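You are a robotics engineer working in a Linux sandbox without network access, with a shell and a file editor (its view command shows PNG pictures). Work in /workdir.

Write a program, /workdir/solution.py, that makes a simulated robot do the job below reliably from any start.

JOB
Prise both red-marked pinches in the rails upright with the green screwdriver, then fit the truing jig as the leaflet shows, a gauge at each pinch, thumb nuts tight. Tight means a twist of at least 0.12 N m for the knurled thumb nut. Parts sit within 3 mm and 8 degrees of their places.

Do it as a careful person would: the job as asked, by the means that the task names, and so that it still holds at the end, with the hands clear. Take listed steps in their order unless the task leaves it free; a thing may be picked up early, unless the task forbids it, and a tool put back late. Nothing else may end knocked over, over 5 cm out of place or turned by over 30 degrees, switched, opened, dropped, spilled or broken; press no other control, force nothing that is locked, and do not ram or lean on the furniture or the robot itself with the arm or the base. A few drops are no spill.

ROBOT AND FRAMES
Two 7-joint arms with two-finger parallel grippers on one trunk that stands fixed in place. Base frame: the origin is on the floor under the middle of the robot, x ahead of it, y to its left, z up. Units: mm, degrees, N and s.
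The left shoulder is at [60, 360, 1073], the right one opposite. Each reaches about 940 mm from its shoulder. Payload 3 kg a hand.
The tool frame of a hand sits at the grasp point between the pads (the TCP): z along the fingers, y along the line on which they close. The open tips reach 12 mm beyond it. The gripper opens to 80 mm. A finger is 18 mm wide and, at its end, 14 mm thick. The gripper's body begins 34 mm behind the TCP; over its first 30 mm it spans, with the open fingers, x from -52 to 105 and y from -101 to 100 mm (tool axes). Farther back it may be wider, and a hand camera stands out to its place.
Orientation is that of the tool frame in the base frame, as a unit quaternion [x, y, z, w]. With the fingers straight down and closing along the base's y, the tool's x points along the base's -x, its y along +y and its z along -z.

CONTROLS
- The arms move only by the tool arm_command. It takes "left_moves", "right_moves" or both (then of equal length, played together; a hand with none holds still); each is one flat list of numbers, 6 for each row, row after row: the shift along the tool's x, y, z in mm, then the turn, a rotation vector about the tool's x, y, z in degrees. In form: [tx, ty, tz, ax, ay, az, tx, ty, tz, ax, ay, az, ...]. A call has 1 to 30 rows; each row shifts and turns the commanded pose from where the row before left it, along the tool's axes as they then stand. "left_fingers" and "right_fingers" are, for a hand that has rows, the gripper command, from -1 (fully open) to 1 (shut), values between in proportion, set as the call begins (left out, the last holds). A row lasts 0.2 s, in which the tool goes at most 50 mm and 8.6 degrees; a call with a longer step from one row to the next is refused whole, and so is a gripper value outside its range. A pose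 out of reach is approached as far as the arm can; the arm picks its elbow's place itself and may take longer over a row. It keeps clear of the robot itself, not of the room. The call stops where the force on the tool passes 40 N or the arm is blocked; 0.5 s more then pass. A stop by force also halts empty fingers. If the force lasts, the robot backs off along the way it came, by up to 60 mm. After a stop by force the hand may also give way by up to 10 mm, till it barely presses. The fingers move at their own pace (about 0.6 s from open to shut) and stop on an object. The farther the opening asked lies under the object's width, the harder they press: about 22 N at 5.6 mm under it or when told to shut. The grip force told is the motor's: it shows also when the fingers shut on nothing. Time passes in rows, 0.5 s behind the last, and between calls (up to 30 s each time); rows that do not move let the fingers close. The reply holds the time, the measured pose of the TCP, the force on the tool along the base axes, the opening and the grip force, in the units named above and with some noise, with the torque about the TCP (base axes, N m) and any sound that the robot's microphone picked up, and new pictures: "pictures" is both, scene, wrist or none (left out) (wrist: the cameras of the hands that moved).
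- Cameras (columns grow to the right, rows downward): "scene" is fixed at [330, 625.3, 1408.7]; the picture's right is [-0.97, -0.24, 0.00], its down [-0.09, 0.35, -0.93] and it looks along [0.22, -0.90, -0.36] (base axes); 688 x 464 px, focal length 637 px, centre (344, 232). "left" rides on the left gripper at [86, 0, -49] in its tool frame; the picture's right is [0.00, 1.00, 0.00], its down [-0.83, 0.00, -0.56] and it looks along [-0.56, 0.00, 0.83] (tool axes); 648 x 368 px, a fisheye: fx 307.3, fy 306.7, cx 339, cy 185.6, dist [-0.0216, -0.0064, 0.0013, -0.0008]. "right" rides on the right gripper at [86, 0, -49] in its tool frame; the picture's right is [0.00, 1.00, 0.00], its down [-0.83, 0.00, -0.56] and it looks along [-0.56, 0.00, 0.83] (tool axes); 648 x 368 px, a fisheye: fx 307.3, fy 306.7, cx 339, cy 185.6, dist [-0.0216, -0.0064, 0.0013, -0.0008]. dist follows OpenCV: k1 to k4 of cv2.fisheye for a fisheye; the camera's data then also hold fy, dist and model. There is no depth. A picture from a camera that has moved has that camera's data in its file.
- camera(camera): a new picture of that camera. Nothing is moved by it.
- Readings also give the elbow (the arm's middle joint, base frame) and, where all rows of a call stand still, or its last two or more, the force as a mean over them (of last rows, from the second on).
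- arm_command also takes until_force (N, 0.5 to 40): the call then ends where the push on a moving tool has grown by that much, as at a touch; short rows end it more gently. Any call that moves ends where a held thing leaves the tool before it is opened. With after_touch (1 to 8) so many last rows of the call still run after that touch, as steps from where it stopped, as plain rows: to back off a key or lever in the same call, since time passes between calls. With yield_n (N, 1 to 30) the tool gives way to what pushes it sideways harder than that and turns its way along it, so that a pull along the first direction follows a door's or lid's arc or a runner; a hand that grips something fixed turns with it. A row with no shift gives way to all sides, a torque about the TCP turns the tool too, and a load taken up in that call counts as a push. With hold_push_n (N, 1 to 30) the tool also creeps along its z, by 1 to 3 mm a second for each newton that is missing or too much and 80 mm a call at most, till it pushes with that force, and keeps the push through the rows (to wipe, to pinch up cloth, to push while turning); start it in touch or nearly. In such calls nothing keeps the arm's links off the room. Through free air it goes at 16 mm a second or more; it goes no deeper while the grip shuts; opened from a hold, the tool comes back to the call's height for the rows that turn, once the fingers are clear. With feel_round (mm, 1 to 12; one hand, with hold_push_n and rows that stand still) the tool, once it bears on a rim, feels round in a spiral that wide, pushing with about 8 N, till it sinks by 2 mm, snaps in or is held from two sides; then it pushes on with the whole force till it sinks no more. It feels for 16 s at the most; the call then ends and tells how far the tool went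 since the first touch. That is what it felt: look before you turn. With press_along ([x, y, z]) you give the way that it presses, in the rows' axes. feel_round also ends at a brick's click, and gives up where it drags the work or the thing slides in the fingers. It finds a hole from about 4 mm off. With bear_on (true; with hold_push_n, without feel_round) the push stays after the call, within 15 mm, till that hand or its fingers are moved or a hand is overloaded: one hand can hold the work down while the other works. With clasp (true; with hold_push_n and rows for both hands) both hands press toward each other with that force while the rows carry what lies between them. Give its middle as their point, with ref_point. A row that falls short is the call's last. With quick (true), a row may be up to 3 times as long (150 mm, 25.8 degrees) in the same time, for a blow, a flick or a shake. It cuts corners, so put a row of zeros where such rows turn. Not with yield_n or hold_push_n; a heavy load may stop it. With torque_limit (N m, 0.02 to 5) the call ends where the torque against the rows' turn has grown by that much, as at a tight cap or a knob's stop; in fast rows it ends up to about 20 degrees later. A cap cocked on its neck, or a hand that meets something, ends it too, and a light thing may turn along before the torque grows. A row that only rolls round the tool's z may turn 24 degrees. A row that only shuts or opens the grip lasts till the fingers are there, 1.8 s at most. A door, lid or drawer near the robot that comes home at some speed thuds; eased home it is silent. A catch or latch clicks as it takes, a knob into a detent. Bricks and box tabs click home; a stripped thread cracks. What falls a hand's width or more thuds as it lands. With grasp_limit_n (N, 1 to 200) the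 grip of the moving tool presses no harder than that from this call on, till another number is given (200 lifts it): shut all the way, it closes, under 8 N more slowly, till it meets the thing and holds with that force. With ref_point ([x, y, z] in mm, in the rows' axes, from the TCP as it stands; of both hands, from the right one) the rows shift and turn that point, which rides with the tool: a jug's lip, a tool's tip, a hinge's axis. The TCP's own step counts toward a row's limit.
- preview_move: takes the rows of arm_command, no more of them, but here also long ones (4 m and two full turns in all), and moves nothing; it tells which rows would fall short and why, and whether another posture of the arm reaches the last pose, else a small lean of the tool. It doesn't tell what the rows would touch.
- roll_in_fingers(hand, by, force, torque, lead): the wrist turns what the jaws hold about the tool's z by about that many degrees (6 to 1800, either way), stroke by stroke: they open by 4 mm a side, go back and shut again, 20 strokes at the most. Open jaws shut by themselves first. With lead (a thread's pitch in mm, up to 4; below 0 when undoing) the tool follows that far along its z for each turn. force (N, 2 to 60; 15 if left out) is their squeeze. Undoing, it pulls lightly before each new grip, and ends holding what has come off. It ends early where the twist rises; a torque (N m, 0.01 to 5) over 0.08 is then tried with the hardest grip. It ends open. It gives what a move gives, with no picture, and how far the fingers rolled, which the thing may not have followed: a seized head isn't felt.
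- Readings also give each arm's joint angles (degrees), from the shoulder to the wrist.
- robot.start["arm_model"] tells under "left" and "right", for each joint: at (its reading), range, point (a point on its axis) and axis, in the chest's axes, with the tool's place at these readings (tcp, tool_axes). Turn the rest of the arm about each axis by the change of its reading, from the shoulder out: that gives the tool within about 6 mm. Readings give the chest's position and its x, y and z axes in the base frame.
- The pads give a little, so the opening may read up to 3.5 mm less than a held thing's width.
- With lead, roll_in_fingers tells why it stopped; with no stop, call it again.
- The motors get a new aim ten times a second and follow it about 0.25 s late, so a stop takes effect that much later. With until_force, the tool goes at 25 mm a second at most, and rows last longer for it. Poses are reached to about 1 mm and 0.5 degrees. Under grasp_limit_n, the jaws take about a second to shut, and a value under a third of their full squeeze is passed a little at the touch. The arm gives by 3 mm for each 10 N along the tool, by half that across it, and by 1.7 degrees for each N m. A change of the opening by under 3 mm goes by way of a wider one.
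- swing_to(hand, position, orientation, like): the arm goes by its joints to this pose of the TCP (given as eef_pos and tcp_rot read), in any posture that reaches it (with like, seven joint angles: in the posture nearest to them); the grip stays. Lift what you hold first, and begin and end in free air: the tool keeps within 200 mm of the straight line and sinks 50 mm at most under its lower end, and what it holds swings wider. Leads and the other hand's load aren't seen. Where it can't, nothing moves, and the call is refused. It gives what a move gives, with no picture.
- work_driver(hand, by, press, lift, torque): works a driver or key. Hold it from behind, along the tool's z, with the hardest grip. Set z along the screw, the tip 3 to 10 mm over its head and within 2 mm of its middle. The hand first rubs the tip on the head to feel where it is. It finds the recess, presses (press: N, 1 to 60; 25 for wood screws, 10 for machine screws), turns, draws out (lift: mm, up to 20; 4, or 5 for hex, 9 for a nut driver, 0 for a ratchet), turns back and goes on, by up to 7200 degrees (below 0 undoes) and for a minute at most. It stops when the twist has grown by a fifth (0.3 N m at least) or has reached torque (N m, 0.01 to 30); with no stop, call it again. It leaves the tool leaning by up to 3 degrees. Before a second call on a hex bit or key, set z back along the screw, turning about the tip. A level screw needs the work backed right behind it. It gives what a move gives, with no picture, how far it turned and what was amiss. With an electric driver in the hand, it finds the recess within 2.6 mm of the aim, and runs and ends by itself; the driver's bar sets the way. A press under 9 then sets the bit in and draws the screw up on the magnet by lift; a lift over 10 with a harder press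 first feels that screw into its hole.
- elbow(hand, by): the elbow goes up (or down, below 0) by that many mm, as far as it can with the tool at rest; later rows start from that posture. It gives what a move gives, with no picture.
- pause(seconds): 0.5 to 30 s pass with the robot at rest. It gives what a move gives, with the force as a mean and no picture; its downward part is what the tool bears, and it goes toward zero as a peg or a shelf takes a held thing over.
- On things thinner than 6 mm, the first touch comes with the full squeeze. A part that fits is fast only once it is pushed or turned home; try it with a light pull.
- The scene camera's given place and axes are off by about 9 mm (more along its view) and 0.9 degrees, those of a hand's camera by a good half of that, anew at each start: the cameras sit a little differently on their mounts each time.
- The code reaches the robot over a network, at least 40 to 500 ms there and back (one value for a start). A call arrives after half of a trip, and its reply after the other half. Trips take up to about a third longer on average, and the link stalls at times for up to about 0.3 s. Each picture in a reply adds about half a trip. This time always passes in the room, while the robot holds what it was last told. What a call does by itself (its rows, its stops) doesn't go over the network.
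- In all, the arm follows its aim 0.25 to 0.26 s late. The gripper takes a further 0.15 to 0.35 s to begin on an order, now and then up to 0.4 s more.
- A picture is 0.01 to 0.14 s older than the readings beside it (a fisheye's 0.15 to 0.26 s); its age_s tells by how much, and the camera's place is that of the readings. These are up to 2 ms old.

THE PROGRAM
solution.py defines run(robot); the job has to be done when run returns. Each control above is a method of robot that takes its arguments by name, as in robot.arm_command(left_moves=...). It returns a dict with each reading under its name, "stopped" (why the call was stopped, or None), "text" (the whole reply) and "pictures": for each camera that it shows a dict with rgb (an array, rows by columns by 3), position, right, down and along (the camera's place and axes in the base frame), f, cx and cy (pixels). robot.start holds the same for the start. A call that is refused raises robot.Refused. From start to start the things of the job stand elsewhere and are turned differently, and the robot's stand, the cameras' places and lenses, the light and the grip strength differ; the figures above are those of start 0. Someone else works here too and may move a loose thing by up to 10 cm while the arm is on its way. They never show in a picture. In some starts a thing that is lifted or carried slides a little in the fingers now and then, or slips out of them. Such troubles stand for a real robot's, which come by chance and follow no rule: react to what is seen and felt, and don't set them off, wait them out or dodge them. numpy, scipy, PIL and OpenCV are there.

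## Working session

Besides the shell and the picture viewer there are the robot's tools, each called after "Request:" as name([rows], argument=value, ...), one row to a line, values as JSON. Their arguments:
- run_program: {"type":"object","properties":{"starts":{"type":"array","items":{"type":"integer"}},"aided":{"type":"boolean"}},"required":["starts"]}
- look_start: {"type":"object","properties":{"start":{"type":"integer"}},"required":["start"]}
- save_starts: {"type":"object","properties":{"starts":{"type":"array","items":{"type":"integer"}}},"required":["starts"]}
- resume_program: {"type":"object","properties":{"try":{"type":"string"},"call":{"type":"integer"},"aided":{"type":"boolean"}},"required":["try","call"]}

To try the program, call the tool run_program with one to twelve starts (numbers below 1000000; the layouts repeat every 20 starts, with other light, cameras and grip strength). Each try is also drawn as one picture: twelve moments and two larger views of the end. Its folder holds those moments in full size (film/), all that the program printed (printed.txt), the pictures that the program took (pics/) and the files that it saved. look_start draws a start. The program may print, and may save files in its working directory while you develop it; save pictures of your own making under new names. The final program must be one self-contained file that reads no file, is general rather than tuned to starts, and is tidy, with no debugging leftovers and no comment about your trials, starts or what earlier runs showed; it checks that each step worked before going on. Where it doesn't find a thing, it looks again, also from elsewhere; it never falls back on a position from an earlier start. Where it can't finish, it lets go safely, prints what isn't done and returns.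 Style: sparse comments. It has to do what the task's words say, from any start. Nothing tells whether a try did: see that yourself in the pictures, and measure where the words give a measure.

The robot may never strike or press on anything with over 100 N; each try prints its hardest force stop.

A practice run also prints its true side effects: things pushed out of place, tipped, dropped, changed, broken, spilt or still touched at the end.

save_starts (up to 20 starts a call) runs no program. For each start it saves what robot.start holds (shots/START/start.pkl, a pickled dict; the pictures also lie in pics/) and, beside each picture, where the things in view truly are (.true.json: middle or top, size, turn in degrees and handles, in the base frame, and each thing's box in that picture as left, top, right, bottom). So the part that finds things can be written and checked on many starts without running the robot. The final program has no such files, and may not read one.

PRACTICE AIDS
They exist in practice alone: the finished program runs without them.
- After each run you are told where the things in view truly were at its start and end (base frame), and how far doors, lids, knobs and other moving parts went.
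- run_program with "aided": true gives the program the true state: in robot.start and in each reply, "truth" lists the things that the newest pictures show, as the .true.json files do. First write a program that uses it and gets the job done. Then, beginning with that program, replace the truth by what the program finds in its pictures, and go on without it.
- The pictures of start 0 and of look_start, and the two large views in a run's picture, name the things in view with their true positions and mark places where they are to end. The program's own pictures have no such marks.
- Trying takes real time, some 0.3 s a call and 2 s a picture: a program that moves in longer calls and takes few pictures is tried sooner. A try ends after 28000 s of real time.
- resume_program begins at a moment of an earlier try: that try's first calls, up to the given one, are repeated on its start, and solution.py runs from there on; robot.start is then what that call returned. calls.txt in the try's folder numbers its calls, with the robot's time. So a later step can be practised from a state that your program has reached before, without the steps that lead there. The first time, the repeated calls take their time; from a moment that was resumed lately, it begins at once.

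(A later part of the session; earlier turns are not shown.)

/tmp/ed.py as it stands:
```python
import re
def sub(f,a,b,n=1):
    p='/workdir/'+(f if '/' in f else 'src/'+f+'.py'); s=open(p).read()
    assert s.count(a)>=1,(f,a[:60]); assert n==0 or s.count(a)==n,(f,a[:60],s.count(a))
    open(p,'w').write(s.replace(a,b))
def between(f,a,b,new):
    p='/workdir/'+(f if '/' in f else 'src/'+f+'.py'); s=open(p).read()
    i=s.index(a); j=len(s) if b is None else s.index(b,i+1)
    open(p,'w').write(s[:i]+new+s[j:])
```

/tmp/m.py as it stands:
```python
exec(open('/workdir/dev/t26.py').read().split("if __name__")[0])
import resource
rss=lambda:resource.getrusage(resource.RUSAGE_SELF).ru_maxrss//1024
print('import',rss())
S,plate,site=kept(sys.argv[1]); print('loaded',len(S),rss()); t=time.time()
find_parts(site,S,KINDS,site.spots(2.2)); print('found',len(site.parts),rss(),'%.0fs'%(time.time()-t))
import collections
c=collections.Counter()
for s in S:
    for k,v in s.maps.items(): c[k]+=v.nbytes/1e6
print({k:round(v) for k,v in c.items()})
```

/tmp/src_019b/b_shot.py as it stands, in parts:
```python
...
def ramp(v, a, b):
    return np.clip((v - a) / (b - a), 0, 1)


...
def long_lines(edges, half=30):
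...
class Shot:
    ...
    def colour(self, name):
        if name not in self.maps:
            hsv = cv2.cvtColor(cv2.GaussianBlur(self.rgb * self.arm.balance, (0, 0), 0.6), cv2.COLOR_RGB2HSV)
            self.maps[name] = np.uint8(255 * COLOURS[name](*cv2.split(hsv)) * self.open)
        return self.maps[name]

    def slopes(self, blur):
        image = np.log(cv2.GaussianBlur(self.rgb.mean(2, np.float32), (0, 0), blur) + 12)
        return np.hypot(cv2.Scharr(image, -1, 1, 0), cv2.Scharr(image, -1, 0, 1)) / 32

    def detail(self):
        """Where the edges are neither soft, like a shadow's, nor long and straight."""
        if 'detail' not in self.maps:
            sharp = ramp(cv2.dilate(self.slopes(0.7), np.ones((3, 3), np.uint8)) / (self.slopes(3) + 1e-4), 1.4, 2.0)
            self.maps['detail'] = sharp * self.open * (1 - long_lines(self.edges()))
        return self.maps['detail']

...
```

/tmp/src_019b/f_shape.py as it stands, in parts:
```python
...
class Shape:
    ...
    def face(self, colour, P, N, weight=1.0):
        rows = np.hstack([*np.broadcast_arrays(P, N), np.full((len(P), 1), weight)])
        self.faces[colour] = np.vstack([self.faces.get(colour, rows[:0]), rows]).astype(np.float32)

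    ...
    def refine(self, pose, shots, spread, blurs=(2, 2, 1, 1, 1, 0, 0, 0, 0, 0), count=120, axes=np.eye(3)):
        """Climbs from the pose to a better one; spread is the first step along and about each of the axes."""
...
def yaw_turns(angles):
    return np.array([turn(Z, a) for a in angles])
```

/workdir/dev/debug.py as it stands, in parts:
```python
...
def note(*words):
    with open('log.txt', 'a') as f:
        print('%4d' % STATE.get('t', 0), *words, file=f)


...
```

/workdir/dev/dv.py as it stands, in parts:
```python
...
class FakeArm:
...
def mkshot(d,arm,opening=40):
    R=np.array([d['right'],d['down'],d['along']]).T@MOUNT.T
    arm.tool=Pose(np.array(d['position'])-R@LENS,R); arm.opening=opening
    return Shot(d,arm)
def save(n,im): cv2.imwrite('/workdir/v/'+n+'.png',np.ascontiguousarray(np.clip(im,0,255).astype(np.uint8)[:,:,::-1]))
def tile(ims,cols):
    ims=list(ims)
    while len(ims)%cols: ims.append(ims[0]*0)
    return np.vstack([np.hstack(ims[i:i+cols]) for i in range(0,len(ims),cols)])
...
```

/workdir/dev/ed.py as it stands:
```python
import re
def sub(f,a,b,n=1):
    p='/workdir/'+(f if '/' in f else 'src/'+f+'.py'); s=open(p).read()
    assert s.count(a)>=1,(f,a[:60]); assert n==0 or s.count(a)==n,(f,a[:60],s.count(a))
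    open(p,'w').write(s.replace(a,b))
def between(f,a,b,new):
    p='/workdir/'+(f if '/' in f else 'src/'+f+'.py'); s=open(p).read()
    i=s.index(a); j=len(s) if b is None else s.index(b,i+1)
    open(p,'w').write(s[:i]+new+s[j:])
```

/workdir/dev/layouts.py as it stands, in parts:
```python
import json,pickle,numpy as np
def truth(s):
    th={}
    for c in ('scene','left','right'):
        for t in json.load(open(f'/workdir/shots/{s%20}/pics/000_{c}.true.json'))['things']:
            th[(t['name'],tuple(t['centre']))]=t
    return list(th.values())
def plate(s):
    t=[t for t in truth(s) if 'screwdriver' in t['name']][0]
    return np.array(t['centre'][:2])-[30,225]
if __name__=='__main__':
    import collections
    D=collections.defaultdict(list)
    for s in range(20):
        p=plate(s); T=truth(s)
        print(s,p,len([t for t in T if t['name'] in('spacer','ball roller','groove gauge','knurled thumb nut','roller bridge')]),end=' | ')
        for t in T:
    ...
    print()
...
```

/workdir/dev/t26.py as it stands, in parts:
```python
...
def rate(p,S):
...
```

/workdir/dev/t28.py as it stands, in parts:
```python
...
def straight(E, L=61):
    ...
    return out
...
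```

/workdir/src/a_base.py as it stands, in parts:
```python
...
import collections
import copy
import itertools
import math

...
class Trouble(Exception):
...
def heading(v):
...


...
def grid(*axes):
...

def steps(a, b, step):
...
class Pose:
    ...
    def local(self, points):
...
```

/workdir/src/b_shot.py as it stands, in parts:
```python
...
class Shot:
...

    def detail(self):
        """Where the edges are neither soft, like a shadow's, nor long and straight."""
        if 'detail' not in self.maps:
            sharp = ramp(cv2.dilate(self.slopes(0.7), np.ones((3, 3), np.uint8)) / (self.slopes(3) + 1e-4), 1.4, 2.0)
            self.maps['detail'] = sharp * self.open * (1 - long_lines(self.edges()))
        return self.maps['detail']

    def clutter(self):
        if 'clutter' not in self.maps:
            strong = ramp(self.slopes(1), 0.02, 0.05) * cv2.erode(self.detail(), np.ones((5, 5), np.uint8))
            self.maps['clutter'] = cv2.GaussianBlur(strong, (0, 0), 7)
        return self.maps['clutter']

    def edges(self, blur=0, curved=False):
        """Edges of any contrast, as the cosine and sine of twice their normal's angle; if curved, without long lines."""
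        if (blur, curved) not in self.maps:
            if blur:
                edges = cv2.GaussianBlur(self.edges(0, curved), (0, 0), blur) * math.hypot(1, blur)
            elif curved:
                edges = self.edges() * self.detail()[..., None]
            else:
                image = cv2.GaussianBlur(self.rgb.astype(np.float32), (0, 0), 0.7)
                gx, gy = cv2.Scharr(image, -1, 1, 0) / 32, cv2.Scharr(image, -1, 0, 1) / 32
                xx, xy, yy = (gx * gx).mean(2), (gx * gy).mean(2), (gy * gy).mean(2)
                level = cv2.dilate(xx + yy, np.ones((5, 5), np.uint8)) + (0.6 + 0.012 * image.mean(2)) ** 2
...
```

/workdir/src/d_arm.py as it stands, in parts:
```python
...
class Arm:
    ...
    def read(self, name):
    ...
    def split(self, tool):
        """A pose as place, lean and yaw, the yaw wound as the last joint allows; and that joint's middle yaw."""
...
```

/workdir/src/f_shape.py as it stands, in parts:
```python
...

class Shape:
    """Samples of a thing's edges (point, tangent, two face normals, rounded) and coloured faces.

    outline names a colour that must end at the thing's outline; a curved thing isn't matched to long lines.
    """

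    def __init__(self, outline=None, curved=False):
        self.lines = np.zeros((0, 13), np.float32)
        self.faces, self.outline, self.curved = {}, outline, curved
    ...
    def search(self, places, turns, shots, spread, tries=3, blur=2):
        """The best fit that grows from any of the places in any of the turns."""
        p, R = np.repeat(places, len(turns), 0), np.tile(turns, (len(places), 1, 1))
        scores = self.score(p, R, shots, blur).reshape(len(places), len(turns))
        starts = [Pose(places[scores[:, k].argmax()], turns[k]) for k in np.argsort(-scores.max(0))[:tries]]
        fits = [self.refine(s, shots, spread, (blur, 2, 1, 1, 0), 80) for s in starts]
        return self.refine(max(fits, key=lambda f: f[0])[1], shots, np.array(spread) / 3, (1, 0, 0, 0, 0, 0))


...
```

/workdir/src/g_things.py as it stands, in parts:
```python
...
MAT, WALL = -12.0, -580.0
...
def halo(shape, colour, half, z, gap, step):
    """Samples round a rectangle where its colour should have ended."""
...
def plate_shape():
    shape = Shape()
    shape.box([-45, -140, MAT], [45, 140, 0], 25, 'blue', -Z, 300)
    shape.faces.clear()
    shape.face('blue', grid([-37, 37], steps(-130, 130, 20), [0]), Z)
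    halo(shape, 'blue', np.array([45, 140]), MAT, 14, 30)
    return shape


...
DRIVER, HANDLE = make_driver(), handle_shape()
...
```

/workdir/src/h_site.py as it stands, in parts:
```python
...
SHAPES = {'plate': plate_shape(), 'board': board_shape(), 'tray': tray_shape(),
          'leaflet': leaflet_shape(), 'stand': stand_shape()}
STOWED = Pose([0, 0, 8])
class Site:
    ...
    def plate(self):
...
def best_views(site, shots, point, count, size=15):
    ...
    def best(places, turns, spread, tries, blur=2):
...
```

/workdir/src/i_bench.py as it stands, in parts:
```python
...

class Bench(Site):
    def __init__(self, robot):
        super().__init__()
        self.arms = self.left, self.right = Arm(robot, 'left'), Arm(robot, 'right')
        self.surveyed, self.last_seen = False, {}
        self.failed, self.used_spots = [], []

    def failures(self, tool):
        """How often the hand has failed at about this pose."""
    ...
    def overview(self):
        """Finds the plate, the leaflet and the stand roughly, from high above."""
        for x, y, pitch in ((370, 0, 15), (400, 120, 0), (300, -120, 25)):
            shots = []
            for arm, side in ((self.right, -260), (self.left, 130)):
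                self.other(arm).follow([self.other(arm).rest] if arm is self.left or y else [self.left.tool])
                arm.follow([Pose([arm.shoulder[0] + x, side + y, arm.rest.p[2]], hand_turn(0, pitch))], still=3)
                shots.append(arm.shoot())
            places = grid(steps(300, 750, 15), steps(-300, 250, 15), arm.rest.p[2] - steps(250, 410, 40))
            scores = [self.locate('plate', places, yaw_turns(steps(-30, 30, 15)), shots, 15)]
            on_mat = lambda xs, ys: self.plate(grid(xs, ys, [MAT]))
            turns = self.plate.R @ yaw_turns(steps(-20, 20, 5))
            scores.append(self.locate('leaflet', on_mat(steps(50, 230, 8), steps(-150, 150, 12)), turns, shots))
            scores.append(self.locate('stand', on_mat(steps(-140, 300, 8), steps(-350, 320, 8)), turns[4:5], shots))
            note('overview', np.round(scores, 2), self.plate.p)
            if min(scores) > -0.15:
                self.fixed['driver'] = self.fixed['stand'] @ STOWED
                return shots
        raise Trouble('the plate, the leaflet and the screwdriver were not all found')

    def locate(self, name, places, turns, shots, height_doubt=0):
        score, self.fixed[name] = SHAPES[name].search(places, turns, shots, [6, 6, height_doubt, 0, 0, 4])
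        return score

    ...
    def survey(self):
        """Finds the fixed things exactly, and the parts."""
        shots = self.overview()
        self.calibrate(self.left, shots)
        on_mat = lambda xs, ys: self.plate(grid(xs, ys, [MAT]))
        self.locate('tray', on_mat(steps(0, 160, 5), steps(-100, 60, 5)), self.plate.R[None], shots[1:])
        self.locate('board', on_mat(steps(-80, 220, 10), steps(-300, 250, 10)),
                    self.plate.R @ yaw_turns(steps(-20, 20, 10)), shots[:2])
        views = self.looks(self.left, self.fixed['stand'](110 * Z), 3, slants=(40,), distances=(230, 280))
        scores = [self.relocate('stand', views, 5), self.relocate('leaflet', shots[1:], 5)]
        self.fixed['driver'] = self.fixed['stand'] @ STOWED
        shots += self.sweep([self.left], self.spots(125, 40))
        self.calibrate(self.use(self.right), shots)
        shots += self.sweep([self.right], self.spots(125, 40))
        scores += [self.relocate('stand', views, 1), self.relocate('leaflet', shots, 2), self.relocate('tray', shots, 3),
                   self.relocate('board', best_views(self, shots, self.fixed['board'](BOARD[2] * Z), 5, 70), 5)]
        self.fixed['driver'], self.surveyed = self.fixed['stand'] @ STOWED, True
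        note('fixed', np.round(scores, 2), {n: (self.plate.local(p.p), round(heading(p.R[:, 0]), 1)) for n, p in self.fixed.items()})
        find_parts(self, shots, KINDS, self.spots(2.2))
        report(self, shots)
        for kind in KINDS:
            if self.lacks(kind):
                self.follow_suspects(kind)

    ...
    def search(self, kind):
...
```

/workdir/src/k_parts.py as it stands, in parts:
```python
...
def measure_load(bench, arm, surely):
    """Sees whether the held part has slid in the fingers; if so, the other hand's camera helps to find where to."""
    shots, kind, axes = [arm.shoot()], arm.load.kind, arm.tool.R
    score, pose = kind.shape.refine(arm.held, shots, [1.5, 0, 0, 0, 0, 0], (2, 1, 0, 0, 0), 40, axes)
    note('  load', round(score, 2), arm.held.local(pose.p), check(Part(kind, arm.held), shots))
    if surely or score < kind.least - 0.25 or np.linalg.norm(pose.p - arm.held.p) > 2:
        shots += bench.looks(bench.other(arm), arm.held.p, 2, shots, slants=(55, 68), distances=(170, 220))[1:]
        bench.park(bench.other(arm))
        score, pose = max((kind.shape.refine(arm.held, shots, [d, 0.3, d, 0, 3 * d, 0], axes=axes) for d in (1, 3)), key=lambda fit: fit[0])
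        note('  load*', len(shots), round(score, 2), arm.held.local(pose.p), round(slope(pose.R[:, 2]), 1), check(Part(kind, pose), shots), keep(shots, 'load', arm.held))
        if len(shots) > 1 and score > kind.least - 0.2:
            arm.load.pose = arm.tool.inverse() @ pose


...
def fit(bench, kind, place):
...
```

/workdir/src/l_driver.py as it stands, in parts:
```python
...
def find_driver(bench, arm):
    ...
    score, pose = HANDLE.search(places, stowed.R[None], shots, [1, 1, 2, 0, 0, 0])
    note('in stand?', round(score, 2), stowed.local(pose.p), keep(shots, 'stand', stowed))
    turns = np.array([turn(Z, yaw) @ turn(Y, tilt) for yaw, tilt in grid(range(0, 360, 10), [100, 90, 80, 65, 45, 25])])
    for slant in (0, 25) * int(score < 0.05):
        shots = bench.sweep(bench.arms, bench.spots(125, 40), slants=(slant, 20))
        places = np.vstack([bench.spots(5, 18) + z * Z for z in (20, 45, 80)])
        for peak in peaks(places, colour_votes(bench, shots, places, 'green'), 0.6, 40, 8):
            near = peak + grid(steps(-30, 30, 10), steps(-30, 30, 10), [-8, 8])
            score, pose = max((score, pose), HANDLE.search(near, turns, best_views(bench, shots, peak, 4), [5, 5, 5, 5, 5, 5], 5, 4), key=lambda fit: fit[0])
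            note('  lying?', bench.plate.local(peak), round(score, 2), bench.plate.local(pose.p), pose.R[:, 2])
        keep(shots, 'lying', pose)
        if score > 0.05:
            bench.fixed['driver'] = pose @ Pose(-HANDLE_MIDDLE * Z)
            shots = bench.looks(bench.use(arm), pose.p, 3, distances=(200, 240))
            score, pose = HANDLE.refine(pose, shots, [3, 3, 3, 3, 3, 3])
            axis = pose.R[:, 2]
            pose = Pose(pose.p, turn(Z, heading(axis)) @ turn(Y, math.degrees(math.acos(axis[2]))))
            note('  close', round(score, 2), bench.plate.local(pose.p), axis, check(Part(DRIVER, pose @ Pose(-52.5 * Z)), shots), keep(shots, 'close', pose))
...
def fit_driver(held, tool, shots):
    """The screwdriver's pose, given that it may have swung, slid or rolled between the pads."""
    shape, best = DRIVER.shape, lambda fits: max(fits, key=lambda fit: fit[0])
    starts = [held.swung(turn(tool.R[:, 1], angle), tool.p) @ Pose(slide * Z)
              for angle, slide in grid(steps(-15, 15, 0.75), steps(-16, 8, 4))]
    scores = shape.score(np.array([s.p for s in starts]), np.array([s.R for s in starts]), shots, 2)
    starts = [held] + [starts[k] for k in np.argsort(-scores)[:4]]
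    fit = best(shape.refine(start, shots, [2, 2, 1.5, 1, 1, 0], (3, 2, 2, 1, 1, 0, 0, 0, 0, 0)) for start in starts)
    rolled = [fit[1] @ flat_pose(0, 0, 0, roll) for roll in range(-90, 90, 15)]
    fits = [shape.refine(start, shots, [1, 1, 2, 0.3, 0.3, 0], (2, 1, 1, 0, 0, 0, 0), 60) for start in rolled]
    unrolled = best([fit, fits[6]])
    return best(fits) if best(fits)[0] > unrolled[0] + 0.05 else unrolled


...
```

```bash
cd /workdir; python3 - <<'E'
exec(open('/workdir/dev/ed.py').read())
sub('a_base',"import copy\n","import copy\nimport functools\n")
between('b_shot',"    def detail(self):",None,'''    def detail(self):
        """Where the edges are neither soft, like a shadow's, nor long and straight."""
        if 'detail' not in self.maps:
            sharp = ramp(cv2.dilate(self.slopes(0.7), np.ones((3, 3), np.uint8)) / (self.slopes(3) + 1e-4), 1.4, 2.0)
            self.maps['detail'] = np.uint8(255 * sharp * self.open * (1 - long_lines(self.edges(0, False))))
        return np.float32(self.maps['detail']) / 255

    def clutter(self):
        strong = ramp(self.slopes(1), 0.02, 0.05) * cv2.erode(self.detail(), np.ones((5, 5), np.uint8))
        return cv2.GaussianBlur(strong, (0, 0), 7)

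    @functools.lru_cache(32)
    def edges(self, blur, curved):
        """Edges of any contrast, as the cosine and sine of twice their normal's angle; if curved, only the detail."""
        if blur:
            return cv2.GaussianBlur(self.edges(0, curved), (0, 0), blur) * math.hypot(1, blur)
        if curved:
            return self.edges(0, False) * self.detail()[..., None]
        image = cv2.GaussianBlur(self.rgb.astype(np.float32), (0, 0), 0.7)
        gx, gy = cv2.Scharr(image, -1, 1, 0) / 32, cv2.Scharr(image, -1, 0, 1) / 32
        xx, xy, yy = (gx * gx).mean(2), (gx * gy).mean(2), (gy * gy).mean(2)
        level = cv2.dilate(xx + yy, np.ones((5, 5), np.uint8)) + (0.6 + 0.012 * image.mean(2)) ** 2
        return np.dstack([xx - yy, 2 * xy]) * (self.open / level)[..., None]
''')
E
OMP_NUM_THREADS=1 python3 /tmp/m.py data/r023/92/survey001.pkl; ls runs/023_start108/pics | head -14 | tr '\n' ' '; cat runs/023_start108/pics/000_left.json | head -c 900; for d in runs/0*; do ls $d/pics 2>/dev/null | wc -l; done | tr '\n' ' '
```

```text
import 94
loaded 30 135
found 10 254 43s
{'red': 7, 'brass': 7, 'detail': 7, 'black': 7, 'steel': 3}
000_left.json 000_left.png 000_right.json 000_right.png 000_scene.json 000_scene.png 003_right.json 003_right.png 007_left.json 007_left.png 010_left.json 010_left.png 014_left.json 014_left.png {"position": [384.9, 115.3, 1369.1], "right": [-0.001, 1.0, 0.0007], "down": [0.8269, 0.0004, 0.5623], "along": [0.5623, 0.0011, -0.8269], "f": 307.3, "cx": 339.0, "cy": 185.6, "fy": 306.7, "dist": [-0.0216, -0.0064, 0.0013, -0.0008], "model": "fisheye", "age_s": 0.163}2 0 0 0 0 0 0 0 0 0 52 48 54 128 122 126 112 116 112 114 122 116 122 6 8 412 6 376 264 496 200 72 264 482 264 264 248 354 242 302 270 380 256 336 338 728 358 156 394 156 156 42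 42 42 144 438 114 276 72 72 290 314 384 354 72 72 72 72 72 
```

```bash
cd /workdir; mkdir -p data/over; for d in runs/01[389]* runs/02*; do n=$(basename $d); fs=$(ls $d/pics/*.png 2>/dev/null | grep -v /000_ | head -8); [ -n "$fs" ] || continue; mkdir -p data/over/$n; for f in $fs $d/pics/000_left.png $d/pics/000_right.png; do cp $f ${f%.png}.json data/over/$n/; done; done; ls data/over | wc -l; cat > dev/t41.py <<'E'
exec(open('/workdir/dev/dv.py').read())
import json
def load(d,skip=2):
    A={h:FakeArm(h) for h in('left','right')}; S=[]
    for f in sorted(glob.glob(d+'/*.png'))[skip:]:
        j=json.load(open(f[:-3]+'json')); j['rgb']=cv2.imread(f)[:,:,::-1].copy(); S.append(mkshot(j,A[f.split('_')[-1][:-4]],80))
    return S
if __name__=='__main__':
    ims=[]
    for d in sys.argv[1:]:
        S=load(d); ims+=[S[0].rgb,S[1].rgb]+[cv2.cvtColor(s.colour('blue'),cv2.COLOR_GRAY2RGB) for s in S[:2]]
    save('a',tile(ims,2))
E
python3 dev/t41.py data/over/023_start108
```

```text
52
```

View /workdir/v/a.png

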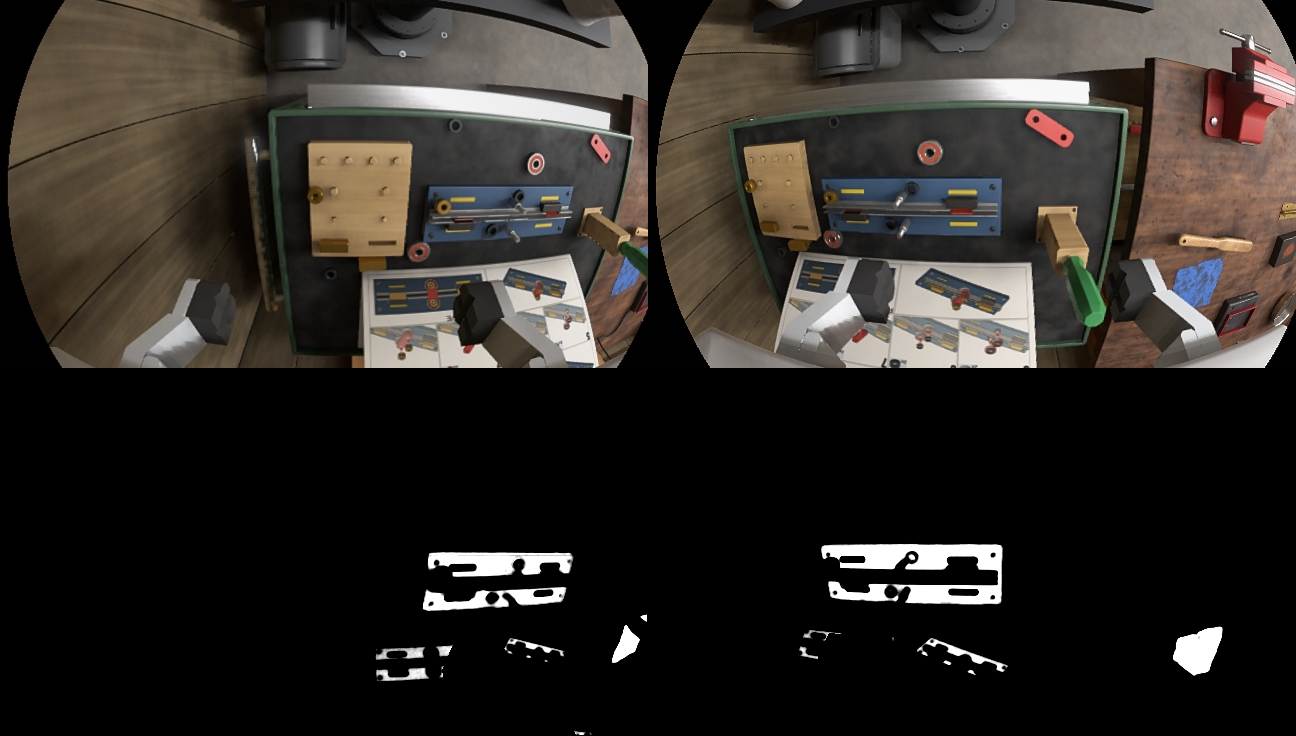

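```bash
cd /workdir; cat > dev/t42.py <<'E'
exec(open('/workdir/dev/t41.py').read().split("if __name__")[0])
for d in sys.argv[1:]:
    S=load(d)[:2]; n=int(d.split('start')[-1]); o=np.r_[layouts.plate(n%20),972]; t=time.time()
    if len(S)<2 or S[0].arm.side!='right': continue
    places = grid(steps(300, 750, 12), steps(-300, 250, 12), 1300 - steps(250, 410, 20))
    out=[]
    for s in S:
        sc,p=SHAPES['plate'].search(places,yaw_turns(steps(-30,30,10)),[s],[6,6,10,0,0,4],3,3)
        out+=['%.2f'%sc,(p.p-o).round(0).astype(int),round(heading(p.R[:,0]))]
    on_mat = lambda xs, ys: p(grid(xs, ys, [MAT])); turns = p.R @ yaw_turns(steps(-20, 20, 5))
    for name,P,T in (('leaflet',on_mat(steps(50, 230, 8), steps(-150, 150, 12)),turns),('stand',on_mat(steps(-140, 300, 8), steps(-350, 320, 8)),turns[4:5])):
        sc,q=SHAPES[name].search(P,T,S[1:],[6,6,0,0,0,4]); out+=[name[0],'%.2f'%sc,p.local(q.p)[:2].round(0).astype(int)]
    print(n,*out,'%.0fs'%(time.time()-t),flush=True)
E
ls -d data/over/* | xargs -P2 -n 26 env OMP_NUM_THREADS=1 python3 dev/t42.py | sed -E 's/  +/ /g; s/\[ /[/g'
```

```text
20 0.48 [5 -2 3] 0 0.59 [-2 2 -10] 0 l 0.37 [100 -18] s 0.40 [30 224] 5s
74 0.52 [0 -2 8] 0 0.73 [4 0 -2] 0 l 0.61 [100 -18] s 0.35 [30 225] 6s
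21 0.70 [-7 0 1] 0 0.77 [0 3 3] 0 l 0.69 [99 -14] s 0.34 [29 225] 5s
77 0.34 [1 -8 4] 0 0.67 [-4 3 6] 1 l 0.67 [99 -18] s 0.34 [30 224] 5s
22 0.63 [0 3 -13] 0 0.62 [-3 0 7] -1 l 0.37 [98 -41] s 0.49 [29 223] 5s
78 0.38 [-5 1 -6] 0 0.73 [0 -5 6] 0 l 0.72 [99 -29] s 0.29 [29 225] 5s
23 0.41 [-3 11 1] 0 0.30 [49 -2 -4] 0 l 0.70 [48 -26] s 0.30 [-20 225] 4s
79 0.57 [5 5 -1] 0 0.77 [0 0 -16] 0 l 0.72 [101 -6] s 0.34 [30 223] 4s
25 0.67 [-3 -3 6] 1 0.79 [-1 -2 2] 0 l 0.38 [99 -19] s 0.45 [29 224] 6s
82 0.40 [1 -3 2] 0 0.61 [0 -3 -2] 1 l 0.43 [98 -41] s 0.44 [28 224] 6s
26 0.55 [-10 4 5] 0 0.76 [-12 -1 3] 0 l 0.70 [99 -26] s 0.30 [30 225] 6s
83 0.46 [2 2 0] 0 0.68 [6 -4 -1] 0 l 0.71 [99 -26] s 0.31 [29 225] 7s
27 0.75 [-6 2 -5] 0 0.79 [-3 -3 -1] 0 l 0.65 [99 -20] s 0.38 [29 224] 6s
87 0.72 [0 5 1] 0 0.79 [-1 2 5] 0 l 0.64 [99 -20] s 0.43 [29 224] 6s
28 0.65 [1 -2 -8] 0 0.54 [-3 0 13] -1 l 0.62 [99 -26] s 0.33 [31 225] 6s
88 0.67 [2 -3 -8] 0 0.75 [1 -5 -10] 0 l 0.64 [99 -19] s 0.35 [30 225] 7s
30 0.65 [8 -4 -5] 0 0.71 [1 -3 -1] 0 l 0.67 [100 -27] s 0.36 [29 225] 6s
82 0.41 [0 -4 3] 0 0.59 [-1 -3 -2] 1 l 0.44 [97 -41] s 0.47 [28 224] 7s
31 0.63 [-2 -2 -6] 0 0.67 [-7 7 2] 0 l 0.73 [100 -20] s 0.38 [31 225] 6s
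87 0.71 [0 5 1] 0 0.80 [-1 1 4] 1 l 0.64 [99 -20] s 0.41 [29 224] 6s
40 0.53 [7 -9 -7] 0 0.63 [0 -3 -1] 0 l 0.36 [100 -26] s 0.44 [27 224] 6s
88 0.65 [1 -3 -7] 0 0.72 [1 -4 -10] -1 l 0.66 [100 -18] s 0.35 [30 225] 6s
41 0.72 [0 -1 -6] 0 0.78 [1 -1 9] 0 l 0.69 [99 -14] s 0.36 [30 224] 7s
102 0.59 [-5 -6 8] 0 0.65 [0 4 -3] 0 l 0.38 [98 -40] s 0.49 [29 223] 6s
42 0.58 [-6 -7 -1] -1 0.59 [-7 -5 6] 1 l 0.41 [98 -42] s 0.34 [29 225] 6s
107 0.71 [-6 6 -13] 0 0.80 [-6 0 15] 0 l 0.65 [99 -21] s 0.41 [29 224] 6s
43 0.54 [7 -6 -5] 0 0.73 [0 -4 -3] 0 l 0.71 [99 -27] s 0.30 [30 225] 6s
108 0.61 [3 5 5] 0 0.70 [-4 10 -10] 0 l 0.58 [100 -26] s 0.27 [32 225] 6s
44 0.62 [-3 -1 -1] -1 0.76 [-6 -3 10] 0 l 0.69 [98 -26] s 0.33 [31 225] 6s
108 0.60 [2 4 7] 0 0.59 [-5 18 -9] 0 l 0.58 [100 -34] s 0.25 [31 218] 6s
45 0.72 [-6 -2 0] 0 0.74 [-8 1 2] 1 l 0.36 [100 -19] s 0.42 [30 225] 6s
80 0.59 [-3 -3 6] 0 0.64 [-3 -8 -3] 0 l 0.37 [100 -19] s 0.46 [28 224] 6s
46 0.64 [5 1 0] -1 0.81 [-6 4 5] 0 l 0.71 [98 -26] s 0.34 [30 225] 6s
81 0.69 [3 3 1] 0 0.82 [5 -2 -5] 0 l 0.68 [99 -6] s 0.41 [29 224] 6s
47 0.77 [1 1 -16] 0 0.77 [6 0 -11] 0 l 0.61 [100 -20] s 0.40 [29 224] 5s
86 0.46 [-12 -2 5] 0 0.76 [0 5 -2] 0 l 0.69 [99 -26] s 0.29 [30 225] 5s
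48 0.61 [2 2 -9] 0 0.65 [-3 -3 1] 0 l 0.69 [100 -18] s 0.35 [31 224] 4s
90 0.68 [-1 3 0] 0 0.75 [1 -5 4] 0 l 0.70 [99 -18] s 0.36 [29 224] 4s
49 0.66 [1 -7 3] 0 0.74 [3 -2 -4] 0 l 0.67 [99 -19] s 0.39 [30 224] 6s
92 0.62 [-3 5 -9] 0 0.76 [-1 -1 -7] 0 l 0.73 [98 -18] s 0.38 [30 224] 6s
60 0.56 [-1 1 -14] 1 0.42 [-20 -4 27] 0 l 0.29 [96 -22] s 0.19 [26 217] 4s
93 0.68 [-2 2 -2] 0 0.63 [4 1 -12] 0 l 0.65 [99 -30] s 0.40 [30 224] 4s
66 0.55 [0 -1 -12] 0 0.77 [-5 3 -5] 0 l 0.71 [99 -18] s 0.32 [31 224] 4s
94 0.59 [0 -2 -7] 0 0.81 [-10 -1 -1] 0 l 0.63 [100 -19] s 0.33 [30 225] 4s
67 0.75 [-1 2 -8] 0 0.79 [0 -3 6] 0 l 0.65 [99 -20] s 0.38 [29 224] 6s
95 0.72 [-3 -3 1] 0 0.77 [-1 0 2] 0 l 0.74 [100 -29] s 0.40 [29 224] 6s
69 0.63 [6 6 -11] 0 0.71 [5 -3 3] 0 l 0.52 [99 -19] s 0.36 [29 225] 6s
96 0.62 [-3 4 6] -1 0.72 [1 -4 -4] 0 l 0.72 [101 -35] s 0.31 [30 224] 6s
71 0.65 [0 4 -10] 1 0.68 [-2 -6 1] 0 l 0.68 [99 -20] s 0.38 [30 224] 6s
98 0.74 [3 1 6] 0 0.85 [-1 2 -2] 0 l 0.74 [98 -20] s 0.37 [29 224] 6s
72 0.44 [4 1 7] 0 0.66 [-3 0 7] 1 l 0.70 [99 -19] s 0.35 [31 224] 6s
99 0.68 [-4 0 -2] 1 0.68 [-7 -3 19] 0 l 0.67 [101 -6] s 0.43 [29 225] 6s
```

```bash
cd /workdir; python3 - <<'E'
exec(open('/workdir/dev/ed.py').read())
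sub('g_things',"""    shape.face('blue', grid([-37, 37], steps(-130, 130, 20), [0]), Z)
    halo(shape, 'blue', np.array([45, 140]), MAT, 14, 30)
""","""    shape.face('blue', grid([-38, 38], steps(-135, 135, 20), [0]), Z)
    shape.face('blue', grid([-22, 22], [-135, 135], [0]), Z, 3)
    halo(shape, 'blue', np.array([45, 140]), MAT, 10, 20)
""")
sub('i_bench','''class Bench(Site):''','''def find_plate(shot, heights):
    """The plate as one camera sees it, by its known size: score and pose."""
    places, turns = grid(steps(300, 750, 12), steps(-300, 250, 12), [0]), yaw_turns(steps(-30, 30, 10))
    return best_fit(SHAPES['plate'].search(places + z * Z, turns, [shot], [6, 6, 10, 0, 0, 4], 2, 3) for z in heights)


class Bench(Site):''')
between('i_bench',"            places = grid(steps(300, 750, 15)","        raise Trouble('the plate, the leaflet",'''            (_, second), (score, self.fixed['plate']) = (find_plate(shot, arm.rest.p[2] - steps(250, 410, 20)) for shot in shots)
            turns = self.plate.R @ yaw_turns(steps(-20, 20, 5))
            scores = [score, self.locate('leaflet', self.on_mat(steps(50, 230, 8), steps(-150, 150, 12)), turns, shots[1:]),
                      self.locate('stand', self.on_mat(steps(-140, 300, 8), steps(-350, 320, 8)), turns[4:5], shots[1:])]
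            note('overview', np.round(scores, 2), self.plate.p, second.p)
            if min(scores) > 0 and np.linalg.norm(second.p - self.plate.p) < 40:
                self.fixed['driver'] = self.fixed['stand'] @ STOWED
                return shots
''')
sub('i_bench','''    def locate(self, name, places, turns, shots, height_doubt=0):
        score, self.fixed[name] = SHAPES[name].search(places, turns, shots, [6, 6, height_doubt, 0, 0, 4])
''','''    def on_mat(self, xs, ys):
        return self.plate(grid(xs, ys, [MAT]))

    def locate(self, name, places, turns, shots):
        score, self.fixed[name] = SHAPES[name].search(places, turns, shots, [6, 6, 0, 0, 0, 4])
''')
sub('i_bench','''        on_mat = lambda xs, ys: self.plate(grid(xs, ys, [MAT]))
        self.locate('tray', on_mat(''','''        self.locate('tray', self.on_mat(''')
sub('i_bench',"self.locate('board', on_mat(","self.locate('board', self.on_mat(")
sub('f_shape','''class Shape:''','''def best_fit(fits):
    return max(fits, key=lambda fit: fit[0])


class Shape:''')
sub('f_shape',"self.refine(max(fits, key=lambda f: f[0])[1],","self.refine(best_fit(fits)[1],")
sub('l_driver',"    shape, best = DRIVER.shape, lambda fits: max(fits, key=lambda fit: fit[0])\n","    shape = DRIVER.shape\n")
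sub('l_driver',"fit = best(shape","fit = best_fit(shape")
sub('l_driver',"""    unrolled = best([fit, fits[6]])
    return best(fits) if best(fits)[0] > unrolled[0] + 0.05 else unrolled""","""    unrolled, best = best_fit([fit, fits[6]]), best_fit(fits)
    return best if best[0] > unrolled[0] + 0.05 else unrolled""")
sub('l_driver',"""            score, pose = max((score, pose), HANDLE.search(near, turns, best_views(bench, shots, peak, 4), [5, 5, 5, 5, 5, 5], 5, 4), key=lambda fit: fit[0])
""","""            views = best_views(bench, shots, peak, 4)
            score, pose = best_fit([(score, pose), HANDLE.search(near, turns, views, [5] * 6, 5, 4)])
""")
sub('k_parts',"max((kind.shape.refine(arm.held, shots, [d, 0.3, d, 0, 3 * d, 0], axes=axes) for d in (1, 3)), key=lambda fit: fit[0])","best_fit(kind.shape.refine(arm.held, shots, [d, 0.3, d, 0, 3 * d, 0], axes=axes) for d in (1, 3))")
sub('dev/t42.py',"sc,p=SHAPES['plate'].search(places,yaw_turns(steps(-30,30,10)),[s],[6,6,10,0,0,4],3,3)","sc,p=find_plate(s,1300 - steps(250, 410, 20))")
E
ls -d data/over/* | xargs -P2 -n 26 env OMP_NUM_THREADS=1 python3 dev/t42.py | sed -E 's/  +/ /g; s/\[ /[/g' > /tmp/o.txt; awk '{gsub(/[\[\]]/,""); m=0; for(i=3;i<=5;i++) if($i*$i>m) m=$i*$i; for(i=8;i<=10;i++) if($i*$i>m) m=$i*$i; print sqrt(m), $0}' /tmp/o.txt | sort -rn | head -12; sort -k7 -n /tmp/o.txt | head -3
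```

```text
20 99 0.66 -4 0 -3 1 0.72 -7 -3 20 0 l 0.68 100 -5 s 0.43 29 225 4s
16 47 0.75 1 1 -16 0 0.73 6 0 -11 0 l 0.62 100 -20 s 0.40 29 224 8s
16 107 0.71 -6 6 -13 0 0.76 -6 0 16 0 l 0.66 99 -21 s 0.41 29 224 8s
15 79 0.60 5 6 -2 0 0.77 0 0 -15 0 l 0.72 101 -6 s 0.34 30 223 7s
13 86 0.50 -13 -2 5 0 0.79 0 5 -2 0 l 0.69 99 -26 s 0.29 30 225 8s
13 28 0.56 1 -2 -7 0 0.55 -3 0 13 0 l 0.62 99 -26 s 0.32 31 225 7s
12 93 0.71 -2 2 -2 0 0.64 4 1 -12 0 l 0.65 99 -30 s 0.40 30 224 6s
12 66 0.56 0 -1 -12 0 0.80 -5 3 -5 0 l 0.71 99 -18 s 0.32 31 224 4s
12 60 0.47 -1 0 -12 1 0.60 -2 -3 0 0 l 0.37 100 -28 s 0.43 29 224 5s
12 26 0.55 -10 4 4 0 0.77 -12 -1 3 0 l 0.70 99 -26 s 0.30 30 225 6s
10 94 0.62 0 -2 -8 0 0.82 -10 -2 -1 0 l 0.64 99 -26 s 0.33 30 225 5s
10 88 0.65 2 -2 -8 0 0.74 1 -5 -10 0 l 0.65 99 -19 s 0.35 30 224 6s
28 0.56 [1 -2 -7] 0 0.55 [-3 0 13] 0 l 0.62 [99 -26] s 0.32 [31 225] 7s
82 0.44 [1 -3 1] 0 0.56 [-1 -3 0] 1 l 0.42 [96 -41] s 0.47 [28 223] 5s
82 0.46 [1 -2 1] 0 0.57 [-1 -3 0] 1 l 0.42 [97 -41] s 0.44 [28 223] 7s
```

```bash
cd /workdir; sed -n '/^1121 inspect/,/^1200/p' data/r023/86/log.txt | cut -c1-260 | head -24; grep -n "" runs/023_start86/calls.txt | awk '$2>1138 && $2<1158' | cut -c1-200
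```

```text
1121 inspect bridge left [-62.9 227.1  -7.5] 0 0.69 TRUE[ 0.1 -0.2 -0.1] t0
1121   grasp right 9.5 [ 11.6 -16.3   0.   35.5] [18. -0.  5.] 36.0 False
1141   hover 0.79 [0.4 0.1 0. ]
1150 !! right stopped in row 8 (right hand): the force on the tool passed its limit at 40 N (the readings are from after the [388.7 235.4 974.8] [ 26.7  27.   38.8 107.8 -41.5  38.9  54.4]
1155   picked 0.1 23.4 [17.1  0.   5.2]
1155 elbow right [ 200.9 -234.7 1339.8] [ 181.4 -225.2 1342.8] [ 34.6  20.3  30.3 107.2 -29.9  40.6  46.7] None
1164   set down [-72.6 207.9  -7.6] 20 0 [ 1.5 -0.3 -0.2]
1174 elbow left [-111.   420.7 1344.5] [-110.7  422.3 1345.8] [ 14.9 -48.1 -10.  125.   -7.5 102.8   6.4] None
1188 inspect bridge left [-72.5 208.   -7.5] 0 0.76 TRUE[-0.3 -0.1 -0.1] t0
1188   grasp left 1.7 [   0.     0.     0.  -134.3] [0.  0.  9.5] 36.000000000000014 True
1192 elbow left [   7.2  497.3 1364.5] [  -3.9  483.6 1371. ] [ 50.5 -38.3 -20.8 155.3 -12.5  61.6 -80.4] None
1196   hover 0.83 [-0.5 -0.   0. ]
1210   picked 0.5 23.6 [-0.6 -0.  10. ]
1210 elbow left [   6.2  480.9 1371.5] [  -5.6  454.1 1378.1] [ 42.8 -34.8 -16.8 159.  -11.6  55.1 -98.7] None
1217   load 0.39 [ 0.3 -0.   0. ] TRUE[-0.   0.3 -0. ] t0
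1229   down 0.7 of 20.0 [-0.2 -0.6]
1240   sits bridge 0.31 [-0.3 -0.2  1.3] 1.1 TRUE[ 0.5  0.1 -0.5] t0
1240 phantom:
1256   sits thumb nut -0.37 [ 0.3  0.3 32.6] 7.6 TRUE[  22.8 -203.4  -61.7] t0
1264 inspect thumb nut right [  -0.1 -203.    14.5] 0 0.51 TRUE[ 0.3 -0.1 -0.1] t0
1264   grasp right 0.4 [0. 0. 0. 0.] [ 0.  -0.   6.7] 33.96486135166558 True
1271   hover 0.46 [ 0.4 -0.4  0. ]
1283   picked -0.3 21.3 [ 0.9 -0.   6.5]
1287   load 0.31 [ 1.4 -0.  -0. ] TRUE[0.7 0.2 0.4] t0
591:591 1141.8 s arm_command
592:592 1142.3 s camera
593:593 1145.0 s arm_command
594:594 1146.5 s arm_command
595:595 1148.0 s arm_command
596:596 1150.6 s arm_command
597:597 1152.9 s arm_command
598:598 1155.4 s arm_command
```

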